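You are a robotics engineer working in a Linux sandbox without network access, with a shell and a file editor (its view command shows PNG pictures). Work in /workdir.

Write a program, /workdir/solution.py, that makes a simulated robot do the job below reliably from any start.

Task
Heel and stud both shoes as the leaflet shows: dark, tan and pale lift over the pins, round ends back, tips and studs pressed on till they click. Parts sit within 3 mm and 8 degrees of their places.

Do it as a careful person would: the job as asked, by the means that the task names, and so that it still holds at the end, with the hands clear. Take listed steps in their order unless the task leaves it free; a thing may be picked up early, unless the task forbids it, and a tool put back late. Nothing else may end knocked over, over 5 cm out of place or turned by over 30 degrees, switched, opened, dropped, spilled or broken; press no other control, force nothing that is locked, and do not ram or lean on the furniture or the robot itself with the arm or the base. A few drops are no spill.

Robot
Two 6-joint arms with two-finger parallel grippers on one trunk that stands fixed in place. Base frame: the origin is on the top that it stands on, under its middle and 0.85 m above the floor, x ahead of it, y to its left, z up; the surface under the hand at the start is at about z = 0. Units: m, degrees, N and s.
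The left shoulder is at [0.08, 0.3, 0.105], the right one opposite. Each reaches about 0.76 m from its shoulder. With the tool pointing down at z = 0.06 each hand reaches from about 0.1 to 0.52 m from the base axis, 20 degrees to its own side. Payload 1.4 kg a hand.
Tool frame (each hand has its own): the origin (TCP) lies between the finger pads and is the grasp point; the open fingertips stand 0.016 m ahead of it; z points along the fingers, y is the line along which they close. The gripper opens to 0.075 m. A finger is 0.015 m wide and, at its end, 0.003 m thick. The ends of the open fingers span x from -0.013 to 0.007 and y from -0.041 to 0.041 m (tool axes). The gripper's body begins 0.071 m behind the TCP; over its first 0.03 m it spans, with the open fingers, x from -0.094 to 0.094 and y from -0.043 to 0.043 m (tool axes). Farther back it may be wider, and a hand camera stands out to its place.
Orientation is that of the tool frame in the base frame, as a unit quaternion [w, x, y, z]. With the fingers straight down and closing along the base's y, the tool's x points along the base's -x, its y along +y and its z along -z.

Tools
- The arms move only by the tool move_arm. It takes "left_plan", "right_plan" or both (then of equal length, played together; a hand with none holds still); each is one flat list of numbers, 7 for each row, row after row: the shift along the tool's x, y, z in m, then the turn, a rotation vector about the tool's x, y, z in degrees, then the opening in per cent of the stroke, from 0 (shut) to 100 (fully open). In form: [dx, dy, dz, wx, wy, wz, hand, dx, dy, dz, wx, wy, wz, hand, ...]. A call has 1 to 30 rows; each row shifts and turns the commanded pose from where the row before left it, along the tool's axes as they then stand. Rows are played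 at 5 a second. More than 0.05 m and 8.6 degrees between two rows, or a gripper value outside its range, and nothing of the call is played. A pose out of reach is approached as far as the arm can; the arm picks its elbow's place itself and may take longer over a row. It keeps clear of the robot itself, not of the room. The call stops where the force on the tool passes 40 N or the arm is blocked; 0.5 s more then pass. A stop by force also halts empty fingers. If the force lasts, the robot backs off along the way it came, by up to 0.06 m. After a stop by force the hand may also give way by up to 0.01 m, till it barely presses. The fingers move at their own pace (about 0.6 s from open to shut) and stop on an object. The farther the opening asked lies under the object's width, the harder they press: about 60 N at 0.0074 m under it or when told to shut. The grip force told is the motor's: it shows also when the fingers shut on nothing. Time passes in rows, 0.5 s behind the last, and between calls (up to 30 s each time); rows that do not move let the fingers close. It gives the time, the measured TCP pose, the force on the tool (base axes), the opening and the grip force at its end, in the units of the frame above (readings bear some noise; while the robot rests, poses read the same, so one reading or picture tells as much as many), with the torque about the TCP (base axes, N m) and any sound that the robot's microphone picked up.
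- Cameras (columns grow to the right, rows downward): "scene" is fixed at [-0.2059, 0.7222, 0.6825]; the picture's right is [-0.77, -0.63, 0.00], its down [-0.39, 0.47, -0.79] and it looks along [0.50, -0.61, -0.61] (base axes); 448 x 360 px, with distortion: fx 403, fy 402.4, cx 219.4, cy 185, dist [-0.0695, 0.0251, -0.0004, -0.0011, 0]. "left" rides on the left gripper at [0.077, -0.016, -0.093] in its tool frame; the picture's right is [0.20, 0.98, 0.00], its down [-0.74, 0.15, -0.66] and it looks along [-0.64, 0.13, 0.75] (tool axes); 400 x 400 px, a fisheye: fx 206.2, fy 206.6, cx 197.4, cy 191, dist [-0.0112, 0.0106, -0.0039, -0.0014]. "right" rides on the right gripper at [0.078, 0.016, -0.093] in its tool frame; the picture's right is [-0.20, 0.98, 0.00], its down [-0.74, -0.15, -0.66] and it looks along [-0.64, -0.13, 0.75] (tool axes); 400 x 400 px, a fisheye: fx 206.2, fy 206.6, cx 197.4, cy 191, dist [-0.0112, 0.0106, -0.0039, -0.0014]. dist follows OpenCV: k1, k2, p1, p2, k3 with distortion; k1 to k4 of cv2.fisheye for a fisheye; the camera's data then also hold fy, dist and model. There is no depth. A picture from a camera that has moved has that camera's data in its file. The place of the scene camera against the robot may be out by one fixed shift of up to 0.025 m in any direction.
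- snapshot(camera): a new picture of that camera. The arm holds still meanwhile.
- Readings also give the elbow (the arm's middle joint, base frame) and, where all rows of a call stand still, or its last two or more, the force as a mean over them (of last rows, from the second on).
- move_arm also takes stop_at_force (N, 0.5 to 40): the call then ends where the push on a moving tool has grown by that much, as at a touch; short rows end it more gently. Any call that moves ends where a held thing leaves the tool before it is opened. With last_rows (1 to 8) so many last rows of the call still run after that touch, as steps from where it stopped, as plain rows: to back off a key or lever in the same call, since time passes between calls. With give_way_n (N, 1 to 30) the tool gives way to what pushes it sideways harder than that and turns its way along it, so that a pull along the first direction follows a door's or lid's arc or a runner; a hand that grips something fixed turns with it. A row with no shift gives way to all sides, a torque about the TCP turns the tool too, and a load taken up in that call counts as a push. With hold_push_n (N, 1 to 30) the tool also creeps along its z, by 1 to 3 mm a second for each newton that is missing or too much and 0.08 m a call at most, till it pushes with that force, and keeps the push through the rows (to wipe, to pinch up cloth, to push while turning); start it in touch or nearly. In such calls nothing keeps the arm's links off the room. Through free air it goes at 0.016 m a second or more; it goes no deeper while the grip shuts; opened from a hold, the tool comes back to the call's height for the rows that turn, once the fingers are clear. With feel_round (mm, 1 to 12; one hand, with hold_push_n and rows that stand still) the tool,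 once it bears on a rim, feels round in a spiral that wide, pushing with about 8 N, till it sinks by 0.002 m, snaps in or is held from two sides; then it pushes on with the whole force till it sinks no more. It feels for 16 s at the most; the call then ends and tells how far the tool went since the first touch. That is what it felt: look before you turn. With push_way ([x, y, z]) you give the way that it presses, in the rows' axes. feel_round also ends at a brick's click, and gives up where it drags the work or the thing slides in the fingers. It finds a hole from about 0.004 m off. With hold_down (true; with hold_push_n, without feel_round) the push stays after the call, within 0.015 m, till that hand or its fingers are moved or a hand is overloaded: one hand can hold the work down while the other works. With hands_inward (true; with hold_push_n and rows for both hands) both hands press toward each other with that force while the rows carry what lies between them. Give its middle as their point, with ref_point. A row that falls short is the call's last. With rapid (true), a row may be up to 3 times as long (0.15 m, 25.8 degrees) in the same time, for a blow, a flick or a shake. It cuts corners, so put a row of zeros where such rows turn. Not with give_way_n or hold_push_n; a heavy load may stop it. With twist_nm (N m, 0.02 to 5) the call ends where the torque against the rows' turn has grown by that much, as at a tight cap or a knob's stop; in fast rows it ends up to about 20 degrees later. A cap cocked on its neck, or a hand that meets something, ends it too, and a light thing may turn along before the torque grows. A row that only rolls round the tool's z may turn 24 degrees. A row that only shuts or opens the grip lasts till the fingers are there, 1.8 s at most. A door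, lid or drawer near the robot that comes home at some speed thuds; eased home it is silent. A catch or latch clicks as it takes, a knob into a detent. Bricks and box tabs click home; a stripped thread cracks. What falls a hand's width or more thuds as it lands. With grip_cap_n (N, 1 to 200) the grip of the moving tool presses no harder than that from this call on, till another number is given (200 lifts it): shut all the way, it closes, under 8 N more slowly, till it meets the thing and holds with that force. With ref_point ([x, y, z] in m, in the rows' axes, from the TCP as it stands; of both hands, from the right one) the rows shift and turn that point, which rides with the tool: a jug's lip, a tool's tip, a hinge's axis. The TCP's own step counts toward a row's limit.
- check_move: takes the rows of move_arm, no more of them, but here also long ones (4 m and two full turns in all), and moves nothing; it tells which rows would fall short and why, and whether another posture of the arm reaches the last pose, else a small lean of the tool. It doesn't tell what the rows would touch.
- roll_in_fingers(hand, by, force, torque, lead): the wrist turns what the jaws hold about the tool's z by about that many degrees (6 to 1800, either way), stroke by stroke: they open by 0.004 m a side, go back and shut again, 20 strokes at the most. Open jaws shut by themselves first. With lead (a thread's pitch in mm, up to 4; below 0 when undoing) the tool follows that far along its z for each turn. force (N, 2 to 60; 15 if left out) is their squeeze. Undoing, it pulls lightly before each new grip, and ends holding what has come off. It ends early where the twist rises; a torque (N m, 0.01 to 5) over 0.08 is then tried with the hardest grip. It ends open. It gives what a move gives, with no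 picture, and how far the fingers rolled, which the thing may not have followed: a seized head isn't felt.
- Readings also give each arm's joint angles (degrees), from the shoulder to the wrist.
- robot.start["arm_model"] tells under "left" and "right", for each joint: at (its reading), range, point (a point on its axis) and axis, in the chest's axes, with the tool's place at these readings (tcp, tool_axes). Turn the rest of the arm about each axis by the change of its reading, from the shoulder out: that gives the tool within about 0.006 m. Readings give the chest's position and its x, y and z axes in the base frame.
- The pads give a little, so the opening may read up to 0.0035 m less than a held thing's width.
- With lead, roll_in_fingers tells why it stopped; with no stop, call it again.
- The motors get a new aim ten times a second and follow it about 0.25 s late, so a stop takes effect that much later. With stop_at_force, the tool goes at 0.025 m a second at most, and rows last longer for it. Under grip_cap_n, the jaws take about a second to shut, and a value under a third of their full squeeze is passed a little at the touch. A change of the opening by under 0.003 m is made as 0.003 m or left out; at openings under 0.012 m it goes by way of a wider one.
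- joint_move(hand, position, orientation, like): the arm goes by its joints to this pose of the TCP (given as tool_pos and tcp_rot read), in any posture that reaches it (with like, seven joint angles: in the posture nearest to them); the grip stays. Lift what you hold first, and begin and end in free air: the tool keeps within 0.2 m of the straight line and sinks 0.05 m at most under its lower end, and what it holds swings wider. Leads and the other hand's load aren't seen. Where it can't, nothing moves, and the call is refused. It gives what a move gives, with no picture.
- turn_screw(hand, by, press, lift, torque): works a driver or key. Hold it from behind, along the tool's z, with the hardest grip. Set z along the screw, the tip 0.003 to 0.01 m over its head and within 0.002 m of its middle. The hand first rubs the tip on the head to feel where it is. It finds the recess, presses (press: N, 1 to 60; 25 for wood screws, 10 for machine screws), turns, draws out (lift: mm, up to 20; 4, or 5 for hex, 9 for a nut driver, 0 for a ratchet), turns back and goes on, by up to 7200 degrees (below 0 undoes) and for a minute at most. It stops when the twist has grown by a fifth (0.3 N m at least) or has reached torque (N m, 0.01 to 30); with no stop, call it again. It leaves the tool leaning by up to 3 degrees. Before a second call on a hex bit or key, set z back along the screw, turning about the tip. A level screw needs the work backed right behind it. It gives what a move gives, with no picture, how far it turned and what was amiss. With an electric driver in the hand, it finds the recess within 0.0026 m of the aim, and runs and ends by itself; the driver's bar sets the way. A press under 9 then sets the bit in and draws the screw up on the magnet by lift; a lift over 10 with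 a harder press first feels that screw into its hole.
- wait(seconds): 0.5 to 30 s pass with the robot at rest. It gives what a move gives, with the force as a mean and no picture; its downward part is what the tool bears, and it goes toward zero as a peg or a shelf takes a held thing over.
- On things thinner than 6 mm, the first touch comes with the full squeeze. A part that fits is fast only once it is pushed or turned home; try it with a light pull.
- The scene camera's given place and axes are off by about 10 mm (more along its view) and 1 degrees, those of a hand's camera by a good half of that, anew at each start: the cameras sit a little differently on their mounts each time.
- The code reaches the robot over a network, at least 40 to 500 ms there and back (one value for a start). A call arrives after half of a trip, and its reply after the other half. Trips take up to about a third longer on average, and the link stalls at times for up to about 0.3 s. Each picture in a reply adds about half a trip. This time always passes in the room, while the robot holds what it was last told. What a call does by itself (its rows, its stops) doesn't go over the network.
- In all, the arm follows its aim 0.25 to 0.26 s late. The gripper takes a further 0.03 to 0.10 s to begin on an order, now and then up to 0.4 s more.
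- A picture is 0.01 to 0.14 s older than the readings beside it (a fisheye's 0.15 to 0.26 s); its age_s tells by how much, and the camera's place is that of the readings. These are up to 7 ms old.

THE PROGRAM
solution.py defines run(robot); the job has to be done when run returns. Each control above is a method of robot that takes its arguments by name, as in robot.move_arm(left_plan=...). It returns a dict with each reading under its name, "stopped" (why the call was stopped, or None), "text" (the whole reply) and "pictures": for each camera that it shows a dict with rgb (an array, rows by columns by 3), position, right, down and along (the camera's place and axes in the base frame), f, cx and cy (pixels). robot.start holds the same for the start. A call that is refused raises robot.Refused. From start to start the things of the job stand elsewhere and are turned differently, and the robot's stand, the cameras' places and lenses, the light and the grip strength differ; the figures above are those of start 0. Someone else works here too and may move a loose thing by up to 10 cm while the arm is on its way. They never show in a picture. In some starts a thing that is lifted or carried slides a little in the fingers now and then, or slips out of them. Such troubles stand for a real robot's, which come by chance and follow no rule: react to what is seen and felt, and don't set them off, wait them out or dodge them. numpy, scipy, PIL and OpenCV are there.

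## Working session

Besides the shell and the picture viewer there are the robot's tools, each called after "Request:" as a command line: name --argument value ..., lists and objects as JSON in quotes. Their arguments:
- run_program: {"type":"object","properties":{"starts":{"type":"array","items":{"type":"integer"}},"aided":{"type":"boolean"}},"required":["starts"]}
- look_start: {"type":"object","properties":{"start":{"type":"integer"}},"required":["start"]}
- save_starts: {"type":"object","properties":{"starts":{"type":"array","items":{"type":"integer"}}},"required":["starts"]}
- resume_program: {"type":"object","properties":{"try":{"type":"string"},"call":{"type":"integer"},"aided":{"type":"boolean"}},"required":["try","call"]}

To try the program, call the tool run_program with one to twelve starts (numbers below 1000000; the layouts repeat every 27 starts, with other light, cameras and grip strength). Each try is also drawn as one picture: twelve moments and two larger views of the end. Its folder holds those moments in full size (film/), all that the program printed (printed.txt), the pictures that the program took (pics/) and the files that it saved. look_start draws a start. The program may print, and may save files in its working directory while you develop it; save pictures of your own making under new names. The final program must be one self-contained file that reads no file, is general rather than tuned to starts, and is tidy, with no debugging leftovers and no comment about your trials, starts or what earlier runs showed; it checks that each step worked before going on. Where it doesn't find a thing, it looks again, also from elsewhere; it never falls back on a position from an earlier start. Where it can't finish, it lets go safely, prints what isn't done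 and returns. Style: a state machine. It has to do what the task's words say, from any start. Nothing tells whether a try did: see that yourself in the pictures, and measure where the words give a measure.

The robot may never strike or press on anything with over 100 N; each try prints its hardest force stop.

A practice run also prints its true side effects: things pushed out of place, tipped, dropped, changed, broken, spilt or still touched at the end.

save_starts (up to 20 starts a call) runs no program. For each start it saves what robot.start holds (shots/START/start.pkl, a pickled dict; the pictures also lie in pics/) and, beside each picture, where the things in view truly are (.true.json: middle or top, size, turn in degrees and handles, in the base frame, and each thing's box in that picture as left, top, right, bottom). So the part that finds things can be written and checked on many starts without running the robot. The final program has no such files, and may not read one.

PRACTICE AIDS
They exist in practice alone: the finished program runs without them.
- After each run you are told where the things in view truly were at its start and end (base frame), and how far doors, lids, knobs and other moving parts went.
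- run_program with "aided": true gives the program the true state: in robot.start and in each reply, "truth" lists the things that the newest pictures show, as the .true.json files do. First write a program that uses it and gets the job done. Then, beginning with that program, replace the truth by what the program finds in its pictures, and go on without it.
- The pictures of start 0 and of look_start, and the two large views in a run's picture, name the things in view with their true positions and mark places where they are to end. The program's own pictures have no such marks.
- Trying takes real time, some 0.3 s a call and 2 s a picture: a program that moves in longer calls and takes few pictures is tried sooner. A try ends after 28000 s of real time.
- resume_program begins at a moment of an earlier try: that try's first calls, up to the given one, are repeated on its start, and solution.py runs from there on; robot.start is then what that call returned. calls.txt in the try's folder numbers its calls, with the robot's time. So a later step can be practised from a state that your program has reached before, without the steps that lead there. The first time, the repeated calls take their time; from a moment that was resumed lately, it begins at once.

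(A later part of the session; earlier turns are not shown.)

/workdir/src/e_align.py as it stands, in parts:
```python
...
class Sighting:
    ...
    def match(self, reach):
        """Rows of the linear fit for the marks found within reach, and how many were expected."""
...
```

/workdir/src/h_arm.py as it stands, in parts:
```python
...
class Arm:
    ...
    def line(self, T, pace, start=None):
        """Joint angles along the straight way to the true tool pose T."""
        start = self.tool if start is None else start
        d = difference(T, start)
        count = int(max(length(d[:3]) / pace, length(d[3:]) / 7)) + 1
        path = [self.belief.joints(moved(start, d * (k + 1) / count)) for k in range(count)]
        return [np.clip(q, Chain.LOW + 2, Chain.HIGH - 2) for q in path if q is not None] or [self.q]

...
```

Request:
run_program --starts '[0,24,2,4,1,3,5,6]' --aided true

```text
start 0: the program ran to its end; ended at 618 s after 425 calls; force stops 0; side effects: none; picture: runs/021_start0/film.png
truly, at the start (base frame, m): shoe jack middle [0.235, 0.058, 0.07], turned -90.0 degrees; dark heel lift middle [0.171, 0.415, 0.01], turned -176.0 degrees; tan heel lift middle [0.268, 0.351, 0.013], turned -106.0 degrees; pale heel lift middle [0.395, 0.363, 0.013], turned -90.0 degrees; dark heel lift middle [0.309, 0.268, 0.013], turned -90.0 degrees; tan heel lift middle [0.394, 0.268, 0.013], turned -90.0 degrees; pale heel lift middle [0.228, 0.268, 0.013], turned -90.0 degrees; rubber heel tip middle [0.274, 0.442, 0.013], turned 44.0 degrees; sole stud middle [0.249, -0.22, 0.016], turned -133.0 degrees; sole stud middle [0.148, -0.218, 0.008], turned 173.0 degrees; sole stud middle [0.371, -0.157, 0.008], turned -109.0 degrees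; rubber heel tip middle [0.357, 0.458, 0.013], turned -90.0 degrees; sole stud middle [0.364, -0.321, 0.008], turned 48.0 degrees; sole stud middle [0.367, -0.244, 0.008], turned -81.0 degrees; sole stud middle [0.245, -0.403, 0.008], turned -95.0 degrees; sole stud middle [0.331, -0.163, 0.016], turned 159.0 degrees
truly, at the end (base frame, m): shoe jack middle [0.235, 0.058, 0.07], turned -90.0 degrees; dark heel lift middle [0.171, 0.415, 0.01], turned -176.0 degrees; tan heel lift middle [0.268, 0.351, 0.013], turned -106.0 degrees; pale heel lift middle [0.395, 0.363, 0.013], turned -90.0 degrees; dark heel lift middle [0.309, 0.268, 0.013], turned -90.0 degrees; tan heel lift middle [0.394, 0.268, 0.013], turned -90.0 degrees; pale heel lift middle [0.228, 0.268, 0.013], turned -90.0 degrees; rubber heel tip middle [0.274, 0.442, 0.013], turned 44.0 degrees; sole stud middle [0.264, -0.252, 0.017], turned 85.0 degrees; sole stud middle [0.301, -0.024, 0.137], turned 5.0 degrees; rubber heel tip middle [0.357, 0.458, 0.013], turned -90.0 degrees; sole stud middle [0.259, -0.021, 0.137], turned -79.0 degrees; shoe leaflet middle [0.55, 0.258, 0.133], turned -90.0 degrees; stud board middle [0.258, -0.248, 0.009], turned -89.0 degrees; heel board middle [0.31, 0.363, 0.004], turned -90.0 degrees; eyelet press ram middle [0.32, -0.48, 0.109], slid to -0.0 (shut 0.0, open 0.022)
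truly, parts that move: eyelet press ram slides from 0 (shut) to 22 (open) mm: -0 at the start, -0 to -0 on the way, -0 at the end; parcel scale tare button slides from 0 (shut) to 2 (open) mm: -0 at the start, -0 to -0 on the way, -0 at the end; label printer power switch turns from -7 (shut) to 7 (open) degrees: -7 at the start, -7 to -7 on the way, -7 at the end; label printer print button slides from 0 (shut) to 2 (open) mm: -0 at the start, -0 to -0 on the way, -0 at the end
Not done: stud on the right shoe
Not done: stud on the right shoe
real 836 robot 618 cpu 64 {'rethink': 2, 'forget': 3, 'grasp': 14, 'turn': 4, 'fit': 9, 'tap': 1, 'recover': 1}

start 24: the program ran to its end; ended at 621 s after 409 calls; force stops 0; side effects: none; picture: runs/021_start24/film.png
truly, at the start (base frame, m): shoe jack middle [0.283, 0.045, 0.07], turned -88.0 degrees; dark heel lift middle [0.233, 0.364, 0.013], turned 167.0 degrees; tan heel lift middle [0.185, 0.239, 0.005], turned -162.0 degrees; pale heel lift middle [0.445, 0.363, 0.013], turned -90.0 degrees; dark heel lift middle [0.236, 0.463, 0.013], turned -47.0 degrees; tan heel lift middle [0.444, 0.268, 0.013], turned -90.0 degrees; pale heel lift middle [0.277, 0.268, 0.013], turned -90.0 degrees; rubber heel tip middle [0.394, 0.438, 0.013], turned 98.0 degrees; sole stud middle [0.317, -0.176, 0.015], turned -132.0 degrees; sole stud middle [0.245, -0.284, 0.016], turned -116.0 degrees; sole stud middle [0.391, -0.41, 0.008], turned 148.0 degrees; rubber heel tip middle [0.342, 0.368, 0.013], turned 72.0 degrees; sole stud middle [0.3, -0.303, 0.016], turned 39.0 degrees; sole stud middle [0.307, -0.362, 0.016], turned -6.0 degrees; sole stud middle [0.189, -0.159, 0.008], turned 79.0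 degrees; sole stud middle [0.381, -0.146, 0.008], turned -1.0 degrees
truly, at the end (base frame, m): shoe jack middle [0.283, 0.045, 0.07], turned -88.0 degrees; dark heel lift middle [0.192, 0.142, 0.11], turned -89.0 degrees; tan heel lift middle [0.193, 0.142, 0.12], turned -88.0 degrees; pale heel lift middle [0.199, -0.058, 0.13], turned -87.0 degrees; dark heel lift middle [0.198, -0.057, 0.11], turned -89.0 degrees; tan heel lift middle [0.198, -0.058, 0.12], turned -88.0 degrees; pale heel lift middle [0.193, 0.142, 0.13], turned -86.0 degrees; rubber heel tip middle [0.2, -0.058, 0.14], turned -88.0 degrees; sole stud middle [0.317, -0.176, 0.015], turned -133.0 degrees; sole stud middle [0.245, -0.284, 0.016], turned -116.0 degrees; sole stud middle [0.202, -0.246, 0.008], turned -98.0 degrees; sole stud middle [0.391, -0.41, 0.008], turned 148.0 degrees; rubber heel tip middle [0.194, 0.142, 0.14], turned -88.0 degrees; sole stud middle [0.3, -0.303, 0.016], turned 39.0 degrees; sole stud middle [0.345, 0.165, 0.137], turned 67.0 degrees; sole stud middle [0.381, -0.146, 0.008], turned -1.0 degrees
Not done: stud on the left shoe
Not done: stud on the left shoe
Not done: stud on the left shoe
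Not done: stud on the right shoe
Not done: stud on the right shoe
Not done: stud on the right shoe
Not done: stud on the right shoe
real 919 robot 621 cpu 33 {'search': 5, 'forget': 2, 'grasp': 13, 'turn': 4, 'fit': 12}

start 2: the program ran to its end; ended at 640 s after 530 calls; force stops 0; side effects: none; picture: runs/021_start2/film.png
truly, at the start (base frame, m): shoe jack middle [0.278, 0.057, 0.07], turned -87.0 degrees; dark heel lift middle [0.174, 0.373, 0.005], turned -152.0 degrees; tan heel lift middle [0.361, 0.363, 0.013], turned -90.0 degrees; pale heel lift middle [0.446, 0.363, 0.013], turned -90.0 degrees; dark heel lift middle [0.36, 0.268, 0.013], turned -90.0 degrees; tan heel lift middle [0.445, 0.268, 0.013], turned -90.0 degrees; pale heel lift middle [0.278, 0.268, 0.013], turned -90.0 degrees; rubber heel tip middle [0.317, 0.458, 0.013], turned -90.0 degrees; sole stud middle [0.303, -0.252, 0.017], turned -89.0 degrees; sole stud middle [0.303, -0.208, 0.017], turned 94.0 degrees; sole stud middle [0.42, -0.327, 0.008], turned 107.0 degrees; rubber heel tip middle [0.407, 0.458, 0.013], turned -90.0 degrees; sole stud middle [0.407, -0.356, 0.008], turned -153.0 degrees; sole stud middle [0.218, -0.15, 0.008], turned 126.0 degrees; sole stud middle [0.317, -0.41, 0.01], turned -7.0 degrees; sole stud middle [0.381, -0.404, 0.008], turned -106.0 degrees
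truly, at the end (base frame, m): shoe jack middle [0.278, 0.057, 0.07], turned -87.0 degrees; dark heel lift middle [0.194, -0.048, 0.11], turned -87.0 degrees; tan heel lift middle [0.186, 0.152, 0.12], turned -87.0 degrees; pale heel lift middle [0.196, -0.048, 0.13], turned -88.0 degrees; dark heel lift middle [0.185, 0.152, 0.11], turned -87.0 degrees; tan heel lift middle [0.195, -0.048, 0.12], turned -87.0 degrees; pale heel lift middle [0.187, 0.153, 0.13], turned -88.0 degrees; rubber heel tip middle [0.188, 0.153, 0.14], turned -87.0 degrees; sole stud middle [0.201, -0.213, 0.008], turned -152.0 degrees; sole stud middle [0.303, -0.252, 0.017], turned -89.0 degrees; sole stud middle [0.303, -0.208, 0.017], turned 94.0 degrees; sole stud middle [0.42, -0.327, 0.008], turned 107.0 degrees; rubber heel tip middle [0.197, -0.047, 0.14], turned -87.0 degrees; sole stud middle [0.407, -0.356, 0.008], turned -153.0 degrees; sole stud middle [0.218, -0.15, 0.008], turned 126.0 degrees; sole stud middle [0.317, -0.41, 0.01], turned -7.0 degrees
truly, parts that move: eyelet press ram slides from 0 (shut) to 22 (open) mm: -0 at the start, -0 to -0 on the way, -0 at the end
Not done: stud on the left shoe
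Not done: stud on the left shoe
Not done: stud on the left shoe
Not done: stud on the left shoe
Not done: stud on the right shoe
Not done: stud on the right shoe
Not done: stud on the right shoe
Not done: stud on the right shoe
real 934 robot 640 cpu 42 {'search': 16, 'forget': 1, 'grasp': 15, 'turn': 6, 'fit': 13, 'tap': 2, 'lose': 1}

start 4: the program ran to its end; ended at 244 s after 132 calls; force stops 0; side effects: none; picture: runs/021_start4/film.png
truly, at the start (base frame, m): shoe jack middle [0.231, 0.053, 0.07], turned -91.0 degrees; dark heel lift middle [0.175, 0.343, 0.011], turned 165.0 degrees; tan heel lift middle [0.311, 0.363, 0.013], turned -90.0 degrees; pale heel lift middle [0.402, 0.34, 0.013], turned -5.0 degrees; dark heel lift middle [0.31, 0.268, 0.013], turned -90.0 degrees; tan heel lift middle [0.394, 0.268, 0.013], turned -90.0 degrees; pale heel lift middle [0.228, 0.268, 0.013], turned -90.0 degrees; rubber heel tip middle [0.19, 0.462, 0.013], turned 92.0 degrees; sole stud middle [0.152, -0.229, 0.008], turned 28.0 degrees; sole stud middle [0.183, -0.293, 0.016], turned 20.0 degrees; sole stud middle [0.358, -0.199, 0.008], turned -30.0 degrees; rubber heel tip middle [0.357, 0.458, 0.013], turned -90.0 degrees; sole stud middle [0.277, -0.152, 0.009], turned -177.0 degrees; sole stud middle [0.169, -0.157, 0.008], turned -168.0 degrees; sole stud middle [0.313, -0.252, 0.015], turned -12.0 degrees; sole stud middle [0.257, -0.303, 0.017], turned -94.0 degrees
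truly, at the end (base frame, m): shoe jack middle [0.231, 0.053, 0.07], turned -91.0 degrees; dark heel lift middle [0.175, 0.343, 0.011], turned 165.0 degrees; tan heel lift middle [0.311, 0.363, 0.013], turned -90.0 degrees; pale heel lift middle [0.402, 0.34, 0.013], turned -5.0 degrees; dark heel lift middle [0.144, 0.154, 0.11], turned -91.0 degrees; tan heel lift middle [0.395, 0.268, 0.013], turned -90.0 degrees; pale heel lift middle [0.228, 0.268, 0.013], turned -90.0 degrees; rubber heel tip middle [0.19, 0.462, 0.012], turned 92.0 degrees; sole stud middle [0.152, -0.229, 0.008], turned 28.0 degrees; sole stud middle [0.183, -0.293, 0.016], turned 20.0 degrees; sole stud middle [0.358, -0.199, 0.008], turned -30.0 degrees; rubber heel tip middle [0.357, 0.458, 0.013], turned -90.0 degrees; sole stud middle [0.277, -0.152, 0.009], turned -177.0 degrees; sole stud middle [0.169, -0.157, 0.008], turned -168.0 degrees; sole stud middle [0.313, -0.252, 0.015], turned -12.0 degrees; sole stud middle [0.257, -0.303, 0.017], turned -94.0 degrees
Not done: dark lift on the right shoe
Not done: tan lift on the left shoe
Not done: tan lift on the right shoe
Not done: pale lift on the left shoe
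Not done: pale lift on the right shoe
Not done: tip on the left shoe
Not done: tip on the right shoe
Not done: stud on the left shoe
Not done: stud on the left shoe
Not done: stud on the left shoe
Not done: stud on the left shoe
Not done: stud on the right shoe
Not done: stud on the right shoe
Not done: stud on the right shoe
Not done: stud on the right shoe
real 257 robot 244 cpu 28 {'search': 27, 'grasp': 2, 'turn': 1, 'fit': 1}

start 1: the program ran to its end; ended at 609 s after 408 calls; force stops 0; side effects: none; picture: runs/021_start1/film.png
truly, at the start (base frame, m): shoe jack middle [0.234, 0.044, 0.07], turned -90.0 degrees; dark heel lift middle [0.22, 0.346, 0.013], turned 138.0 degrees; tan heel lift middle [0.311, 0.363, 0.013], turned -90.0 degrees; pale heel lift middle [0.408, 0.395, 0.013], turned 95.0 degrees; dark heel lift middle [0.309, 0.268, 0.013], turned -90.0 degrees; tan heel lift middle [0.394, 0.268, 0.013], turned -90.0 degrees; pale heel lift middle [0.228, 0.268, 0.013], turned -90.0 degrees; rubber heel tip middle [0.229, 0.462, 0.013], turned 77.0 degrees; sole stud middle [0.185, -0.285, 0.016], turned 68.0 degrees; sole stud middle [0.267, -0.299, 0.015], turned 11.0 degrees; sole stud middle [0.137, -0.188, 0.008], turned 147.0 degrees; rubber heel tip middle [0.312, 0.449, 0.013], turned 29.0 degrees; sole stud middle [0.318, -0.335, 0.016], turned 38.0 degrees; sole stud middle [0.253, -0.356, 0.016], turned 127.0 degrees; sole stud middle [0.385, -0.36, 0.008], turned -87.0 degrees; sole stud middle [0.322, -0.394, 0.008], turned -167.0 degrees
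truly, at the end (base frame, m): shoe jack middle [0.234, 0.044, 0.07], turned -90.0 degrees; dark heel lift middle [0.22, 0.346, 0.013], turned 138.0 degrees; tan heel lift middle [0.311, 0.363, 0.013], turned -90.0 degrees; pale heel lift middle [0.408, 0.395, 0.013], turned 95.0 degrees; dark heel lift middle [0.309, 0.268, 0.013], turned -90.0 degrees; tan heel lift middle [0.394, 0.268, 0.013], turned -90.0 degrees; pale heel lift middle [0.228, 0.268, 0.013], turned -90.0 degrees; rubber heel tip middle [0.229, 0.462, 0.013], turned 77.0 degrees; sole stud middle [0.258, -0.035, 0.137], turned 165.0 degrees; sole stud middle [0.3, -0.039, 0.137], turned -124.0 degrees; sole stud middle [0.259, 0.123, 0.137], turned 56.0 degrees; rubber heel tip middle [0.312, 0.449, 0.013], turned 29.0 degrees; sole stud middle [0.301, 0.125, 0.137], turned 87.0 degrees; sole stud middle [0.259, 0.165, 0.137], turned -129.0 degrees; sole stud middle [0.301, 0.161, 0.137], turned -8.0 degrees; sole stud middle [0.266, -0.387, 0.008], turned -43.0 degrees
Not done: stud on the right shoe
real 813 robot 609 cpu 72 {'rethink': 1, 'forget': 3, 'grasp': 14, 'turn': 6, 'fit': 8, 'tap': 3}

start 3: the program ran to its end; ended at 605 s after 410 calls; force stops 0; side effects: none; picture: runs/021_start3/film.png
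truly, at the start (base frame, m): shoe jack middle [0.235, 0.058, 0.07], turned -90.0 degrees; dark heel lift middle [0.15, 0.358, 0.009], turned -165.0 degrees; tan heel lift middle [0.308, 0.369, 0.013], turned -92.0 degrees; pale heel lift middle [0.389, 0.383, 0.013], turned -64.0 degrees; dark heel lift middle [0.303, 0.274, 0.013], turned -92.0 degrees; tan heel lift middle [0.388, 0.271, 0.013], turned -92.0 degrees; pale heel lift middle [0.227, 0.258, 0.013], turned 103.0 degrees; rubber heel tip middle [0.165, 0.468, 0.009], turned -51.0 degrees; sole stud middle [0.221, -0.153, 0.008], turned -109.0 degrees; sole stud middle [0.157, -0.198, 0.008], turned 151.0 degrees; sole stud middle [0.26, -0.191, 0.016], turned -154.0 degrees; sole stud middle [0.22, -0.133, 0.008], turned 87.0 degrees; rubber heel tip middle [0.307, 0.466, 0.013], turned 60.0 degrees; sole stud middle [0.372, -0.153, 0.008], turned -114.0 degrees; sole stud middle [0.342, -0.328, 0.008], turned -68.0 degrees; sole stud middle [0.25, -0.353, 0.016], turned 111.0 degrees
truly, at the end (base frame, m): shoe jack middle [0.235, 0.058, 0.07], turned -90.0 degrees; dark heel lift middle [0.15, 0.358, 0.009], turned -165.0 degrees; tan heel lift middle [0.308, 0.369, 0.013], turned -92.0 degrees; pale heel lift middle [0.389, 0.383, 0.013], turned -64.0 degrees; dark heel lift middle [0.303, 0.274, 0.013], turned -92.0 degrees; tan heel lift middle [0.388, 0.271, 0.013], turned -92.0 degrees; pale heel lift middle [0.227, 0.258, 0.013], turned 103.0 degrees; rubber heel tip middle [0.165, 0.468, 0.009], turned -51.0 degrees; sole stud middle [0.17, -0.106, 0.008], turned -139.0 degrees; sole stud middle [0.301, -0.06, 0.137], turned -35.0 degrees; sole stud middle [0.301, -0.024, 0.137],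 turned -140.0 degrees; sole stud middle [0.259, 0.137, 0.137], turned 93.0 degrees; rubber heel tip middle [0.307, 0.466, 0.013], turned 60.0 degrees; sole stud middle [0.301, 0.14, 0.137], turned -75.0 degrees; sole stud middle [0.301, 0.176, 0.137], turned -5.0 degrees; sole stud middle [0.259, -0.021, 0.137], turned -158.0 degrees
Not done: stud on the right shoe
real 795 robot 605 cpu 68 {'search': 1, 'rethink': 5, 'forget': 7, 'grasp': 12, 'turn': 2, 'fit': 8, 'tap': 2}

start 5: the program ran to its end; ended at 116 s after 85 calls; force stops 0; side effects: none; picture: runs/021_start5/film.png
truly, at the start (base frame, m): shoe jack middle [0.235, 0.058, 0.07], turned -90.0 degrees; tan heel lift middle [0.269, 0.388, 0.013], turned -16.0 degrees; pale heel lift middle [0.409, 0.362, 0.013], turned 1.0 degrees; dark heel lift middle [0.31, 0.268, 0.013], turned -90.0 degrees; tan heel lift middle [0.395, 0.268, 0.013], turned -90.0 degrees; pale heel lift middle [0.228, 0.268, 0.013], turned -90.0 degrees; rubber heel tip middle [0.267, 0.458, 0.013], turned -90.0 degrees; sole stud middle [0.264, -0.225, 0.016], turned 127.0 degrees; sole stud middle [0.185, -0.284, 0.016], turned -84.0 degrees; sole stud middle [0.299, -0.136, 0.008], turned 158.0 degrees; rubber heel tip middle [0.357, 0.458, 0.013], turned -90.0 degrees; sole stud middle [0.381, -0.251, 0.008], turned -112.0 degrees; sole stud middle [0.322, -0.324, 0.017], turned 86.0 degrees; sole stud middle [0.352, -0.173, 0.008], turned -89.0 degrees; shoe leaflet middle [0.55, 0.258, 0.133], turned -90.0 degrees; label printer print button middle [0.54, -0.305, 0.07], slid to -0.0 (shut 0.0, open 0.002)
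truly, at the end (base frame, m): shoe jack middle [0.235, 0.058, 0.07], turned -90.0 degrees; dark heel lift middle [0.128, 0.428, 0.005], turned -142.0 degrees; tan heel lift middle [0.269, 0.388, 0.013], turned -16.0 degrees; pale heel lift middle [0.409, 0.362, 0.013], turned 1.0 degrees; dark heel lift middle [0.31, 0.268, 0.013], turned -90.0 degrees; tan heel lift middle [0.395, 0.268, 0.013], turned -90.0 degrees; pale heel lift middle [0.228, 0.268, 0.013], turned -90.0 degrees; rubber heel tip middle [0.267, 0.458, 0.013], turned -90.0 degrees; sole stud middle [0.264, -0.225, 0.016], turned 127.0 degrees; sole stud middle [0.185, -0.284, 0.016], turned -84.0 degrees; sole stud middle [0.299, -0.136, 0.008], turned 158.0 degrees; rubber heel tip middle [0.357, 0.458, 0.013], turned -90.0 degrees; sole stud middle [0.301, 0.176, 0.137], turned -60.0 degrees; sole stud middle [0.215, -0.132, 0.008], turned -10.0 degrees; sole stud middle [0.322, -0.324, 0.017], turned 86.0 degrees; sole stud middle [0.386, -0.214, 0.008], turned 172.0 degrees
truly, parts that move: label printer print button slides from 0 (shut) to 2 (open) mm: -0 at the start, -0 to -0 on the way, -0 at the end; eyelet press ram slides from 0 (shut) to 22 (open) mm: -0 at the start, -0 to -0 on the way, -0 at the end
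Traceback (most recent call last):
  File "solution.py", line 2061, in run
    try: SETUP(JOB) if 'SETUP' in globals() else None; JOB.run()
                                                       ~~~~~~~^^
  File "solution.py", line 1717, in run
    state = state()
  File "solution.py", line 2027, in g
    r = f(s, *a, **k); after(s, r, pre, *a, **k); return r
  File "solution.py", line 1919, in verify
    view = arm.look()
  File "solution.py", line 957, in look
    self.update(self.chain.ik(view.read @ inv(self.chain.camera)))
    ~~~~~~~~~~~^^^^^^^^^^^^^^^^^^^^^^^^^^^^^^^^^^^^^^^^^^^^^^^^^^^
  File "solution.py", line 950, in update
    travel = np.where(np.abs(q - self.q) > 0.1, q - self.q, 0)
                             ~~^~~~~~~~
TypeError: unsupported operand type(s) for -: 'NoneType' and 'float'

real 150 robot 116 cpu 12 {'forget': 1, 'grasp': 1, 'fit': 2, 'tap': 2}

start 6: the program ran to its end; ended at 568 s after 391 calls; force stops 2, the hardest at 68 N; side effects: eyelet press lever is still touched; picture: runs/021_start6/film.png
truly, at the start (base frame, m): shoe jack middle [0.279, 0.045, 0.07], turned -92.0 degrees; dark heel lift middle [0.239, 0.28, 0.013], turned -144.0 degrees; tan heel lift middle [0.36, 0.363, 0.013], turned -90.0 degrees; pale heel lift middle [0.445, 0.363, 0.013], turned -90.0 degrees; dark heel lift middle [0.359, 0.268, 0.013], turned -90.0 degrees; tan heel lift middle [0.444, 0.268, 0.013], turned -90.0 degrees; pale heel lift middle [0.235, 0.471, 0.013], turned 140.0 degrees; rubber heel tip middle [0.317, 0.458, 0.013], turned -90.0 degrees; sole stud middle [0.211, -0.235, 0.009], turned -91.0 degrees; sole stud middle [0.27, -0.247, 0.02], turned -90.0 degrees; sole stud middle [0.301, -0.278,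 0.016], turned 89.0 degrees; sole stud middle [0.408, -0.373, 0.008], turned 126.0 degrees; rubber heel tip middle [0.415, 0.453, 0.013], turned 4.0 degrees; sole stud middle [0.315, -0.41, 0.008], turned 153.0 degrees; sole stud middle [0.396, -0.322, 0.008], turned 62.0 degrees; sole stud middle [0.357, -0.405, 0.008], turned 21.0 degrees
truly, at the end (base frame, m): shoe jack middle [0.279, 0.045, 0.07], turned -92.0 degrees; dark heel lift middle [0.239, 0.28, 0.013], turned -144.0 degrees; tan heel lift middle [0.36, 0.363, 0.013], turned -90.0 degrees; pale heel lift middle [0.445, 0.363, 0.013], turned -90.0 degrees; dark heel lift middle [0.359, 0.268, 0.013], turned -90.0 degrees; tan heel lift middle [0.444, 0.268, 0.013], turned -90.0 degrees; pale heel lift middle [0.235, 0.471, 0.013], turned 140.0 degrees; rubber heel tip middle [0.317, 0.458, 0.013], turned -90.0 degrees; sole stud middle [0.243, -0.431, 0.007], turned -3.0 degrees; sole stud middle [0.405, -0.377, 0.008], turned 125.0 degrees; rubber heel tip middle [0.415, 0.453, 0.013], turned 4.0 degrees; sole stud middle [0.315, -0.41, 0.008], turned 153.0 degrees; sole stud middle [0.357, -0.405, 0.008], turned 21.0 degrees; heel board middle [0.36, 0.363, 0.004], turned -90.0 degrees; eyelet press lever middle [0.344, -0.48, 0.298], turned to 0.3 degrees (shut 0.0, open 50.0); eyelet press ram middle [0.37, -0.48, 0.109], slid to 0.0001 (shut 0.0, open 0.022)
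truly, parts that move: eyelet press ram slides from 0 (shut) to 22 (open) mm: -0 at the start, -0 to 0.1 on the way, 0.1 at the end; eyelet press lever turns from 0 (shut) to 50 (open) degrees: 0.3 at the start, 0.3 to 0.3 on the way, 0.3 at the end
Not done: stud on the right shoe
Not done: stud on the right shoe
Not done: stud on the right shoe
Not done: stud on the right shoe
real 703 robot 568 cpu 69 {'rethink': 4, 'forget': 1, 'grasp': 12, 'turn': 4, 'fit': 4, 'tap': 1, 'recover': 24}
```

```bash
cd /workdir && cat > seq.py <<'E'
import sys,re
# one line per place: the states passed
for d in sys.argv[1:]:
    print('==',d); line=''; t0=0
    for l in open(f'runs/{d}/verbose.txt'):
        m=re.match(r'([A-Z_]+) t=(\d+) call=(\d+) todo=(\d+)',l)
        if m:
            s=m[1].lower()
            if s in('choose','close_in','route','verify','carry'): continue
            if s=='advance':
                print('%2d %3ds'%(17-int(m[4]),int(m[2])-t0),line); line=''; t0=int(m[2]); continue
            line+={'reach':'r%s'%m[3],'grasp':'g','fit':'f','seat':'s','search':'?'}.get(s,s.upper() if s in('lose','recover','forget','tap','rethink','give_up') else s)+' '
        elif 'STOPPED' in l: line+='[STOP] '
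        elif 'thud' in l: line+='[thud] '
    print('   ',line[:300])
E
python3 seq.py 021_start{24,2,4,0,1,3,5,6}
```

```text
== 021_start24
 1 111s calibrate survey ? ? r16 g turn r39 g f f s 
 2  51s ? ? ? r81 g f s 
 3  73s r104 g turn r127 g f s 
 4  69s r154 g turn r173 g f s 
 5  30s r202 g f s 
 6  73s r223 FORGET r227 FORGET r231 g turn r252 g f s 
 7  75s r275 g f f f s 
 8  50s r326 g f s 
 9  82s calibrate survey r374 g f s 
    GIVE_UP 
== 021_start2
 1  82s calibrate survey r16 g turn r35 g f f s 
 2  74s ? ? ? r78 g turn r99 g f s 
 3  29s r126 g f s 
 4  49s r153 g turn r172 g f s 
 5  27s r193 g f s 
 6  58s r218 FORGET r222 g turn r241 g f s 
 7 195s r268 g f s TAP TAP LOSE survey r325 g turn r344 g f f turn r396 g f [thud] f s 
 8  96s ? ? ? ? ? ? ? ? ? ? ? ? ? r480 g f s 
    calibrate survey GIVE_UP 
== 021_start4
 1  98s calibrate survey r16 g turn r35 g f s 
    r60 r62 ? ? ? ? ? ? ? ? ? ? ? ? ? ? ? ? ? ? ? ? ? ? ? ? ? ? ? GIVE_UP 
== 021_start0
 9  87s calibrate survey r16 g f f s 
10  67s r58 g f f s 
11  50s r104 g f s 
12 116s r138 FORGET r142 g f [STOP] RECOVER survey r175 RETHINK r179 g f s 
13 173s r213 g r226 RETHINK r230 g r243 FORGET r248 g r263 g turn r286 g turn r305 g f s 
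14 119s r337 FORGET r341 g turn r364 g turn r387 g f s TAP 
    GIVE_UP 
== 021_start1
 9  71s calibrate survey r13 g f s [STOP] TAP 
10  82s r47 g turn r70 g f s 
11 111s r104 g f turn r137 g f s TAP 
12 114s r174 g turn r193 FORGET r197 g turn r216 RETHINK r220 g f s 
13  55s r250 g f s TAP 
14  69s r286 g turn r307 g f s 
15  76s r336 FORGET r340 g turn r361 g f s 
    r387 FORGET r391 g GIVE_UP 
== 021_start3
 9  90s calibrate survey r16 g f f s 
10  52s r60 g f s 
11  52s r94 FORGET r98 g f s 
12  49s r128 FORGET r132 g f s 
13  59s r158 g f s TAP 
14  70s r199 FORGET r203 FORGET r207 g f s TAP 
15 179s r247 FORGET r251 FORGET r255 g turn r276 g r291 RETHINK r295 g turn r319 RETHINK r323 g r338 g f s 
    r372 FORGET ? r381 RETHINK r385 RETHINK r389 RETHINK r393 g GIVE_UP 
== 021_start5
    calibrate survey r16 FORGET r22 g f f s TAP TAP [STOP] 
== 021_start6
 9  82s calibrate survey r16 g f s [STOP] TAP 
10  42s r58 g f s 
11  64s r83 g r98 g f s 
12 242s r128 FORGET r132 RETHINK r145 g r158 RETHINK r162 g turn [STOP] RECOVER turn r189 g r205 g turn r225 g r238 g [STOP] RECOVER survey r263 g f s 
    r289 RETHINK r300 RETHINK r304 g turn r323 [STOP] RECOVER survey [STOP] RECOVER survey [STOP] RECOVER survey [STOP] RECOVER survey [STOP] RECOVER survey [STOP] RECOVER survey [STOP] RECOVER survey [STOP] RECOVER survey [STOP] RECOVER survey [STOP] RECOVER survey [STOP] RECOVER survey [STOP] RECOVER 
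```

```bash
cd /workdir && grep -h "^   stock" runs/021_start4/verbose.txt | cut -c1-220 | sed -n '1,4p;8,10p'; echo; grep -h -B1 -A0 "^   thread" runs/021_start{24,2}/verbose.txt | grep -v "^--" | cut -c1-170
```

```text
   stock #13 da(174,344|-103)x1 pa(230,271|-0)x1 da(310,271|1)x1 ta(311,367|0)x1 pa(405,345|86)x1 ti(357,463|-0)x1
   stock #16 da(174,344|-103)x1 pa(230,271|-0)x1 da(311,270|0)x2 ta(311,365|1)x2 pa(408,346|87)x2 ti(357,463|-0)x2 ta(395,271|-0)x1
   stock #20 da(174,344|-103)x1 pa(228,270|1)x2 da(310,270|0)x3 ta(311,366|0)x3 pa(408,346|87)x2 ti(357,463|-0)x3 ta(397,271|-0)x2
   stock #39 da(174,344|-103)x1 pa(223,265|3)x3 ta(311,366|0)x3 pa(406,343|84)x3 ti(357,463|-0)x3 ta(396,271|0)x3 da(310,280|-5)x3
   stock #76 da(176,345|-104)x3 pa(228,268|0)x2 ta(312,366|0)x3 pa(406,343|84)x3 ti(357,463|-0)x3 ta(396,271|0)x3 ti(191,464|-178)x2 pa(228,271|1)x2
   stock #79 da(176,345|-104)x3 pa(228,268|0)x2 ta(311,366|0)x3 pa(409,344|86)x3 ti(358,461|0)x3 ta(396,271|0)x3 ti(190,464|-178)x3 pa(228,271|1)x2
   stock #82 da(177,345|-104)x3 pa(228,268|0)x2 ta(311,366|0)x3 pa(409,344|86)x3 ti(358,461|0)x3 ta(396,271|0)x3 ti(191,464|-178)x3 pa(228,271|1)x2

   wobble (3.5, 3) [ 4.7 -7.6  0.3]
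   thread False (0, 0) [ 3.9 -8.1 34.8] | err [ 4.   0.8 -0.3] tilt 3/3 dyaw 0
   jack True 0.85/61/h4/s0.7 #67 held at [-0.  -0.  39.5] | err [ 0.8 -1.3 -0.5] tilt 0/1 dyaw -0
   thread True (0, 0) [ 0.9 -1.7  0.3] | err [ 1.8 -1.9 -0.7] tilt 1/1 dyaw -0
   jack True 0.98/45/h4/s0.7 #99 held at [ 0.  -0.2 37.1] | err [ 1.9 -0.   0.1] tilt 0/1 dyaw -0
   thread True (0, 0) [ 1.3 -0.6  1.1] | err [ 2.1 -1.4  0.1] tilt 1/1 dyaw 1
   jack True 0.88/61/h4/s1.5 #149 held at [ 0.8 -0.2 27.2] | err [ 0.6 -0.4  0.2] tilt 0/1 dyaw -0
   thread True (0, 0) [ 1.1 -1.1  0.6] | err [ 1.  -1.3  0.6] tilt 0/1 dyaw -0
   jack True 0.93/43/h4/s0.9 #197 held at [ 0.5  0.  28.2] | err [1.3 0.3 0.2] tilt 0/1 dyaw 0
   thread True (0, 0) [ 0.9 -0.8  0.6] | err [ 2.8 -0.5  0.6] tilt 0/0 dyaw 0
   jack True 0.82/62/h4/s0.6 #218 held at [-0.1  0.6 18.5] | err [ 0.7 -0.6  0.5] tilt 0/2 dyaw -3
   thread True (0, 0) [ 0.7 -1.2  0.6] | err [ 1.6 -1.3 -0.3] tilt 1/2 dyaw -2
   jack True 0.93/43/h4/s0.5 #270 held at [-0.6  0.7 16.8] | err [ 1.2 -0.1  0.8] tilt 0/1 dyaw 0
   thread True (0, 0) [ 1.  -1.   0.6] | err [ 1.9 -0.7  0.6] tilt 1/0 dyaw 0
   wobble (3.5, 3) [ 8.3 -8.8  0.8]
   thread False (0, 0) [  7.7 -10.6   3.5] | err [ 3.7 -1.5 -1.4] tilt 3/3 dyaw -0
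   wobble (3.5, 3) [ 7.  -7.9  0.3]
   thread False (0, 0) [ 8.3 -7.8  3.9] | err [ 3.1 -0.6 -1. ] tilt 3/3 dyaw -1
   wobble (3.5, 3) [ 2.3 -1.  -2. ]
   thread True (1.8, 0) [ 1.5 -0.3  1.2] | err [ 2.1 -1.4 -0.8] tilt 1/1 dyaw -1
   wobble (3.5, 3) [ 1.9 -1.5 -2.4]
   thread True (0, 0) [ 2.  -1.   0.7] | err [ 3.7 -0.7 -0.3] tilt 1/1 dyaw 0
   jack True 0.72/18/h3/s1.2 #402 held at [-0.   0.3  0.4] | err [ 0.7  0.2 -1.2] tilt 4/4
   thread True (0, 0) [-0.   0.3  0.4] | err [ 0.7  0.2 -1.2] tilt 4/4
   wobble (3.5, 3) [ 4.4 -5.9 -0. ]
   thread False (0, 0) [ 3.6 -5.4 35.3] | err [ 1.1 -0.1  0.3] tilt 3/2 dyaw 0
   jack True 0.90/61/h4/s2.2 #64 held at [ 0.6 -0.6 39.6] | err [ 0.9 -0.5 -0.4] tilt 0/1 dyaw 0
   thread True (0, 0) [ 0.5 -1.1  0.2] | err [ 0.8 -1.   0.2] tilt 1/0 dyaw 1
   jack True 0.95/42/h4/s0.6 #121 held at [-0.5 -0.6 39.4] | err [2.2 0.1 0.4] tilt 0/0 dyaw -0
   thread True (0, 0) [-0.1 -0.7  1.2] | err [1.6 0.  1.2] tilt 1/1 dyaw 0
   jack True 0.90/60/h4/s0.8 #148 held at [ 0.1  0.3 29.7] | err [ 0.3 -0.5 -0.3] tilt 0/1 dyaw 0
   thread True (0, 0) [ 0.2 -1.   0.4] | err [ 0.5 -0.8  0.4] tilt 1/0 dyaw 0
   jack True 0.95/42/h4/s0.5 #188 held at [-0.4  0.4 27.2] | err [2.3 0.1 0.2] tilt 0/1 dyaw -0
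   thread True (0, 0) [ 0.1 -0.8  0.8] | err [ 1.8 -0.1  0.8] tilt 0/0 dyaw 0
   jack True 0.88/59/h4/s1.9 #213 held at [-0.5  0.2 18.5] | err [ 0.7 -0.6  0.5] tilt 0/1 dyaw 0
   thread True (0, 0) [-0.2 -0.   0.9] | err [-0.  -0.8  0.9] tilt 1/1 dyaw 0
   jack True 0.95/42/h4/s0.6 #263 held at [ 0.4  0.2 17. ] | err [2. 0. 0.] tilt 0/1 dyaw -0
   thread True (0, 0) [-0.4 -0.6  0.6] | err [1.2 0.2 0.6] tilt 0/0 dyaw 1
   wobble (3.5, 3) [ 1.1 -5.4 -0.2]
   thread True (0, 0) [ 1.3 -5.   1.9] | err [ 1.5 -1.7 -2. ] tilt 2/2 dyaw 0
   wobble (3.5, 3) [2.4 1.5 0.5]
   thread False (0, 0) [ 0.7  8.2 17.4] | err [-2.8  8.5  4.5] tilt 3/0 dyaw 2
   wobble (3.5, 3) [ 6.4 -3.6 -1. ]
   thread False (0, 0) [  9.  -10.7  10.5] | err [-6.6 20.1  2.7] tilt 6/7 dyaw 2
   wobble (3.5, 3) [ 5.6 -7.   0.3]
   thread False (0, 0) [ 5.4 -8.2  8.4] | err [ 0.7  1.4 -0.6] tilt 4/4 dyaw -0
   wobble (3.5, 3) [ 2.2  1.  -2.1]
   thread True (0, 0) [0.2 0.1 2. ] | err [ 0.1 -0.6 -0. ] tilt 0/2 dyaw 0
   wobble (3.5, 3) [ 0.9 -3.1 -2.9]
   thread True (0, 0) [ 0.2 -2.   0.4] | err [ 1.7 -1.1 -0.6] tilt 1/0 dyaw 0
```

```bash
cd /workdir && awk '/^GRASP/{n++} n==2' runs/021_start24/verbose.txt | cut -c1-170 | head -24; echo; awk '/call=268/{p=1} p' runs/021_start2/verbose.txt | cut -c1-170 | head -95 | grep -v "stock\|^CHOOSE"; sed -n '/call=60/,+8p' runs/021_start4/verbose.txt | cut -c1-150 | head
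```

```text
GRASP t=72 call=47 todo=16
ROUTE t=76 call=49 todo=16
   measure True 0.71/32/h2/s1.6 0.60/27/h0/s2.1 #50 open 56.0 [ 0.7  1.2 15.3] slant 21
CARRY t=76 call=50 todo=16
   measure True 0.78/35/h2/s0.3 0.78/35/h2/s0.1 #54 open 56.0 [ 0.7  1.2 15.4] slant 20
   jack True 0.84/51/h4/s1.0 #54 held at [-0.1  0.4 48.5] | err [ 0.7 -0.9 -1.5] tilt 0/1 dyaw 0
FIT t=86 call=54 todo=16
   measure True 0.89/39/h2/s2.3 #56 open 56.0 [-0.3  1.4 14.4] slant 20
   jack True 0.87/62/h4/s0.7 #56 held at [-1.  -0.4 38.3] | err [ 0.9 -1.7  0.3] tilt 1/1 dyaw -0
   measure True 0.86/38/h2/s0.4 #58 open 56.0 [-0.1  1.4 14.4] slant 20
   jack True 0.85/61/h4/s0.7 #58 held at [-0.2  0.  39.6] | err [ 1.7 -1.3 -0.4] tilt 0/1 dyaw -0
   wobble (3.5, 3) [ 4.7 -7.6  0.3]
   thread False (0, 0) [ 3.9 -8.1 34.8] | err [ 4.   0.8 -0.3] tilt 3/3 dyaw 0
   measure True 0.71/32/h2/s0.6 0.71/32/h2/s0.3 #63 open 56.0 [-0.2  1.2 14.3] slant 20
FIT t=99 call=63 todo=16
   measure True 0.89/39/h2/s0.6 #65 open 56.0 [-0.2  1.3 14.1] slant 21
   jack True 0.85/61/h4/s0.8 #65 held at [-0.6  1.6 37.6] | err [ 1.2 -1.7  0.6] tilt 1/2 dyaw -1
   measure True 0.89/39/h2/s0.6 #67 open 56.0 [ 0.1  1.3 14.1] slant 21
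   jack True 0.85/61/h4/s0.7 #67 held at [-0.  -0.  39.5] | err [ 0.8 -1.3 -0.5] tilt 0/1 dyaw -0
   thread True (0, 0) [ 0.9 -1.7  0.3] | err [ 1.8 -1.9 -0.7] tilt 1/1 dyaw -0
SEAT t=108 call=69 todo=16
VERIFY t=111 call=71 todo=16
   jack True 0.88/64/h4/s1.3 #72
   in_place True 0.75/44/h1/s0.5 #72 | err [ 0.9 -0.3 -0. ] tilt 0/0 dyaw -0

ADVANCE t=319 call=268 todo=11
REACH t=319 call=268 todo=10
   plan tip [403.2 464.4  10.8] ['11:-90/10']
   locate True 1.00/44/h0/s0.0 #272 [403.4 462.6  10.9] off [-0.5  3.  56.5] | err [ 0.5 -2.5 -2.2] tilt 0/0 dyaw 0
CLOSE_IN t=325 call=272 todo=10
   locate True 1.00/48/h0/s0.9 #274 [403.5 462.9  10.7] off [-0.1  0.2 18.9] | err [ 0.5 -2.1 -2.4] tilt 1/0 dyaw 0
   locate True 1.00/48/h0/s0.8 #276 [403.3 463.2  10.9] off [0.6 0.2 0.5] | err [ 0.3 -1.8 -2.2] tilt 1/0 dyaw 0
GRASP t=330 call=276 todo=10
ROUTE t=334 call=278 todo=10
   measure True 0.97/31/h0/s3.0 #279 open 49.0 [ 0.  -1.9 14.6] slant 7
CARRY t=334 call=279 todo=10
   measure True 0.79/26/h0/s0.8 0.82/27/h0/s0.4 #282 open 49.0 [-0.1 -1.8 14.7] slant 7
   jack True 0.87/55/h4/s0.8 #282 held at [-0.9  0.8 20.4] | err [ 1.  -2.  -2.6] tilt 1/2 dyaw 1
FIT t=339 call=282 todo=10
   measure True 0.88/29/h0/s0.5 #284 open 49.0 [-0.1 -1.7 15. ] slant 6
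   jack True 0.87/55/h4/s0.5 #284 held at [ 1.1 -0.5  7.2] | err [ 1.  -2.2 -1.8] tilt 0/3 dyaw 1
   measure True 0.88/29/h0/s0.6 #286 open 49.0 [ 0.1 -1.7 15.3] slant 7
   jack True 0.87/55/h4/s0.6 #286 held at [0.4 0.7 8.2] | err [ 1.3 -2.  -2.8] tilt 0/3 dyaw 1
   wobble (3.5, 3) [ 1.1 -5.4 -0.2]
   thread True (0, 0) [ 1.3 -5.   1.9] | err [ 1.5 -1.7 -2. ] tilt 2/2 dyaw 0
SEAT t=347 call=288 todo=10
   press (27,) [-0.5 -1.3 -3.5 -0.1  0.2 -0. ] [-1.3, 0.5, 24.2]
VERIFY t=353 call=294 todo=10
   jack True 0.90/56/h4/s0.7 #295
   in_place True 0.46/22/h0/s2.7 #295 | err [-1.1  3.3 -3. ] tilt 0/10 dyaw -0
TAP t=353 call=295 todo=10
   jack True 0.91/61/h4/s0.5 #298
   press (30,) [-0.6  3.2 -0.7  0.5 -0.3  0. ] [-0.6, 0.9, 30.8]
VERIFY t=363 call=304 todo=10
   jack True 0.91/63/h4/s1.7 #305
   in_place True 0.50/24/h0/s3.2 #305 | err [ 2.9  3.3 -4. ] tilt 0/11 dyaw 1
TAP t=363 call=305 todo=10
   jack True 0.91/58/h4/s1.0 #308
   press (32,) [-0.4  1.1 -0.5  0.1 -0.2  0. ] [0.9, -0.2, 35.9]
VERIFY t=373 call=314 todo=10
   jack True 0.91/64/h4/s0.5 #315
   in_place False 0.48/23/h0/s4.1 #315 | err [ 5.9  2.3 -4. ] tilt 0/11 dyaw 1
LOSE t=373 call=315 todo=10
SURVEY t=374 call=316 todo=10
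REACH t=387 call=325 todo=10
   plan tip [312.9 461.3   9.5] ['33:0/20', '37:0/10', '38:90/20']
   locate True 1.00/48/h0/s0.1 #329 [313.5 463.9  11.6] off [-0.  -2.6 50.8] | err [ 0.2 -0.8 -1.5] tilt 0/0 dyaw 0
CLOSE_IN t=391 call=329 todo=10
   locate True 1.00/48/h0/s0.6 #331 [313.5 463.9  11.5] off [-0.5 -1.2 17.9] | err [ 0.2 -0.8 -1.6] tilt 0/0 dyaw 0
   locate True 1.00/48/h0/s0.5 #333 [313.4 463.9  11.7] off [ 0.6 -0.5 -0.2] | err [ 0.1 -0.8 -1.4] tilt 0/0 dyaw 0
GRASP t=396 call=333 todo=10
ROUTE t=399 call=335 todo=10
   measure True 0.96/27/h0/s4.3 1.00/28/h0/s1.2 #336 open 44.9 [ 5.5  0.3 12. ] slant 18
TURN t=399 call=336 todo=10
   ways ['2:[320.3 419.3  25.6] t0', '2:[320.1 419.2  25.6] t0']
   measure True 1.00/28/h0/s0.9 #340 open 44.9 [ 5.2  0.4 12.3] slant 18
   locate True 1.00/48/h0/s0.5 #344 [319.9 418.8  11.8] off [-2.4  1.  28.8] | err [-0.3 -0.8 -1.3] tilt 0/0 dyaw 0
REACH t=408 call=344 todo=10
   plan tip [319.9 418.8  11.8] ['1:-90/20', '5:-90/10']
   locate True 1.00/48/h0/s0.0 #348 [320.  418.1  11. ] off [ 0.1  0.8 56.7] | err [-0.3 -1.6 -2.1] tilt 1/0 dyaw 0
CLOSE_IN t=413 call=348 todo=10
   locate True 1.00/48/h0/s1.2 #350 [319.9 418.6  11.1] off [-0.9 -0.3 17.2] | err [-0.5 -1.  -2. ] tilt 0/0 dyaw 1
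   locate True 0.98/47/h0/s1.3 #352 [319.7 418.8  10.9] off [-0.5  0.4 -1.2] | err [-0.7 -0.8 -2.2] tilt 0/0 dyaw 1
   locate True 1.00/48/h0/s1.7 #354 [319.7 418.9  11.1] off [-0.3  0.9 -1.1] | err [-0.7 -0.7 -2. ] tilt 0/0 dyaw 1
   locate True 1.00/48/h0/s0.7 #356 [319.7 418.9  11.2] off [-0.3  0.5  0.4] | err [-0.7 -0.7 -1.9] tilt 0/0 dyaw 1
GRASP t=419 call=356 todo=10
ROUTE t=423 call=358 todo=10
   measure True 0.94/32/h0/s2.1 #359 open 49.0 [ 0.8 -1.8 16.4] slant 18
CARRY t=423 call=359 todo=10
   measure True 0.62/21/h0/s1.4 0.61/20/h0/s0.7 #362 open 49.0 [ 0.7 -2.1 16.7] slant 18
   jack True 0.87/61/h4/s0.5 #362 held at [-0.   0.9 19.1] | err [ 0.9 -1.9 -1.8] tilt 1/2 dyaw -0
FIT t=427 call=362 todo=10
   measure True 0.60/21/h0/s1.3 0.77/27/h0/s4.3 #364 open 50.7 [ 7.5 -5.   9.3] slant 20
   jack True 0.88/60/h4/s0.7 #364 held at [-3.   9.3 16.3] | err [-2.6  6.5  3.5] tilt 3/2 dyaw 2
   measure True 0.76/28/h0/s0.6 0.78/28/h0/s0.3 #366 open 50.7 [ 7.6 -5.1  9.2] slant 19
   jack True 0.89/58/h4/s1.6 #366 held at [-2.   9.  17.1] | err [-2.5  7.2  4.1] tilt 1/3 dyaw 2
   measure True 0.78/28/h0/s0.5 0.78/28/h0/s0.3 #368 open 50.7 [ 7.7 -5.2  9.1] slant 19
   jack True 0.87/59/h4/s3.4 #368 held at [-1.3  8.2 16.9] | err [-2.8  7.4  3.9] tilt 1/3 dyaw 1
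   measure True 0.72/26/h0/s0.4 0.72/26/h0/s0.2 #370 open 50.7 [ 7.8 -5.2  9. ] slant 20
   jack True 0.83/57/h1/s3.5 #370 held at [-0.8  7.6 16.7] | err [-2.2  6.8  3.7] tilt 2/3 dyaw 2
   wobble (3.5, 3) [2.4 1.5 0.5]
   thread False (0, 0) [ 0.7  8.2 17.4] | err [-2.8  8.5  4.5] tilt 3/0 dyaw 2
   measure True 0.47/16/h0/s1.0 0.66/25/h0/s5.6 #375 open 50.7 [13.2 -8.4  1.6] slant 24
FIT t=442 call=375 todo=10
   measure True 0.58/22/h0/s4.1 0.61/23/h0/s1.0 #377 open 50.7 [13.8 -8.5  1.6] slant 28
   jack True 0.85/57/h4/s3.1 #377 held at [ 0.4 11.1 21.3] | err [-6.2 15.3  8.4] tilt 6/13 dyaw 1
   measure True 0.34/13/h0/s2.0 0.65/24/h0/s2.3 #379 open 50.7 [15.2 -8.9 -1.2] slant 35
   jack True 0.90/46/h4/s0.6 #379 held at [ 1.1  4.6 19.5] | err [-6.2 17.9  7.5] tilt 6/12 dyaw 1
   measure True 0.46/17/h0/s2.4 0.30/11/h0/s5.1 #381 open 50.7 [15.2 -8.9 -1.2] slant 35
   jack True 0.96/49/h3/s2.4 #381 held at [ 0.6  0.2 15.9] | err [-6.4 19.5  5.9] tilt 2/10 dyaw 2
   measure True 0.49/18/h0/s3.8 0.46/17/h0/s4.8 #383 open 50.7 [15.2 -8.9 -1.2] slant 35
ADVANCE t=98 call=60 todo=16
CHOOSE t=98 call=60 todo=15
REACH t=98 call=60 todo=15
   plan dark lift [174.5 344.5  12.8] ['275:180/20', '383:180/10']
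CHOOSE t=98 call=62 todo=15
REACH t=98 call=62 todo=15
   plan dark lift [174.5 344.5  12.8] ['275:180/20', '383:180/10']
CHOOSE t=98 call=64 todo=15
SEARCH t=98 call=64 todo=15
```

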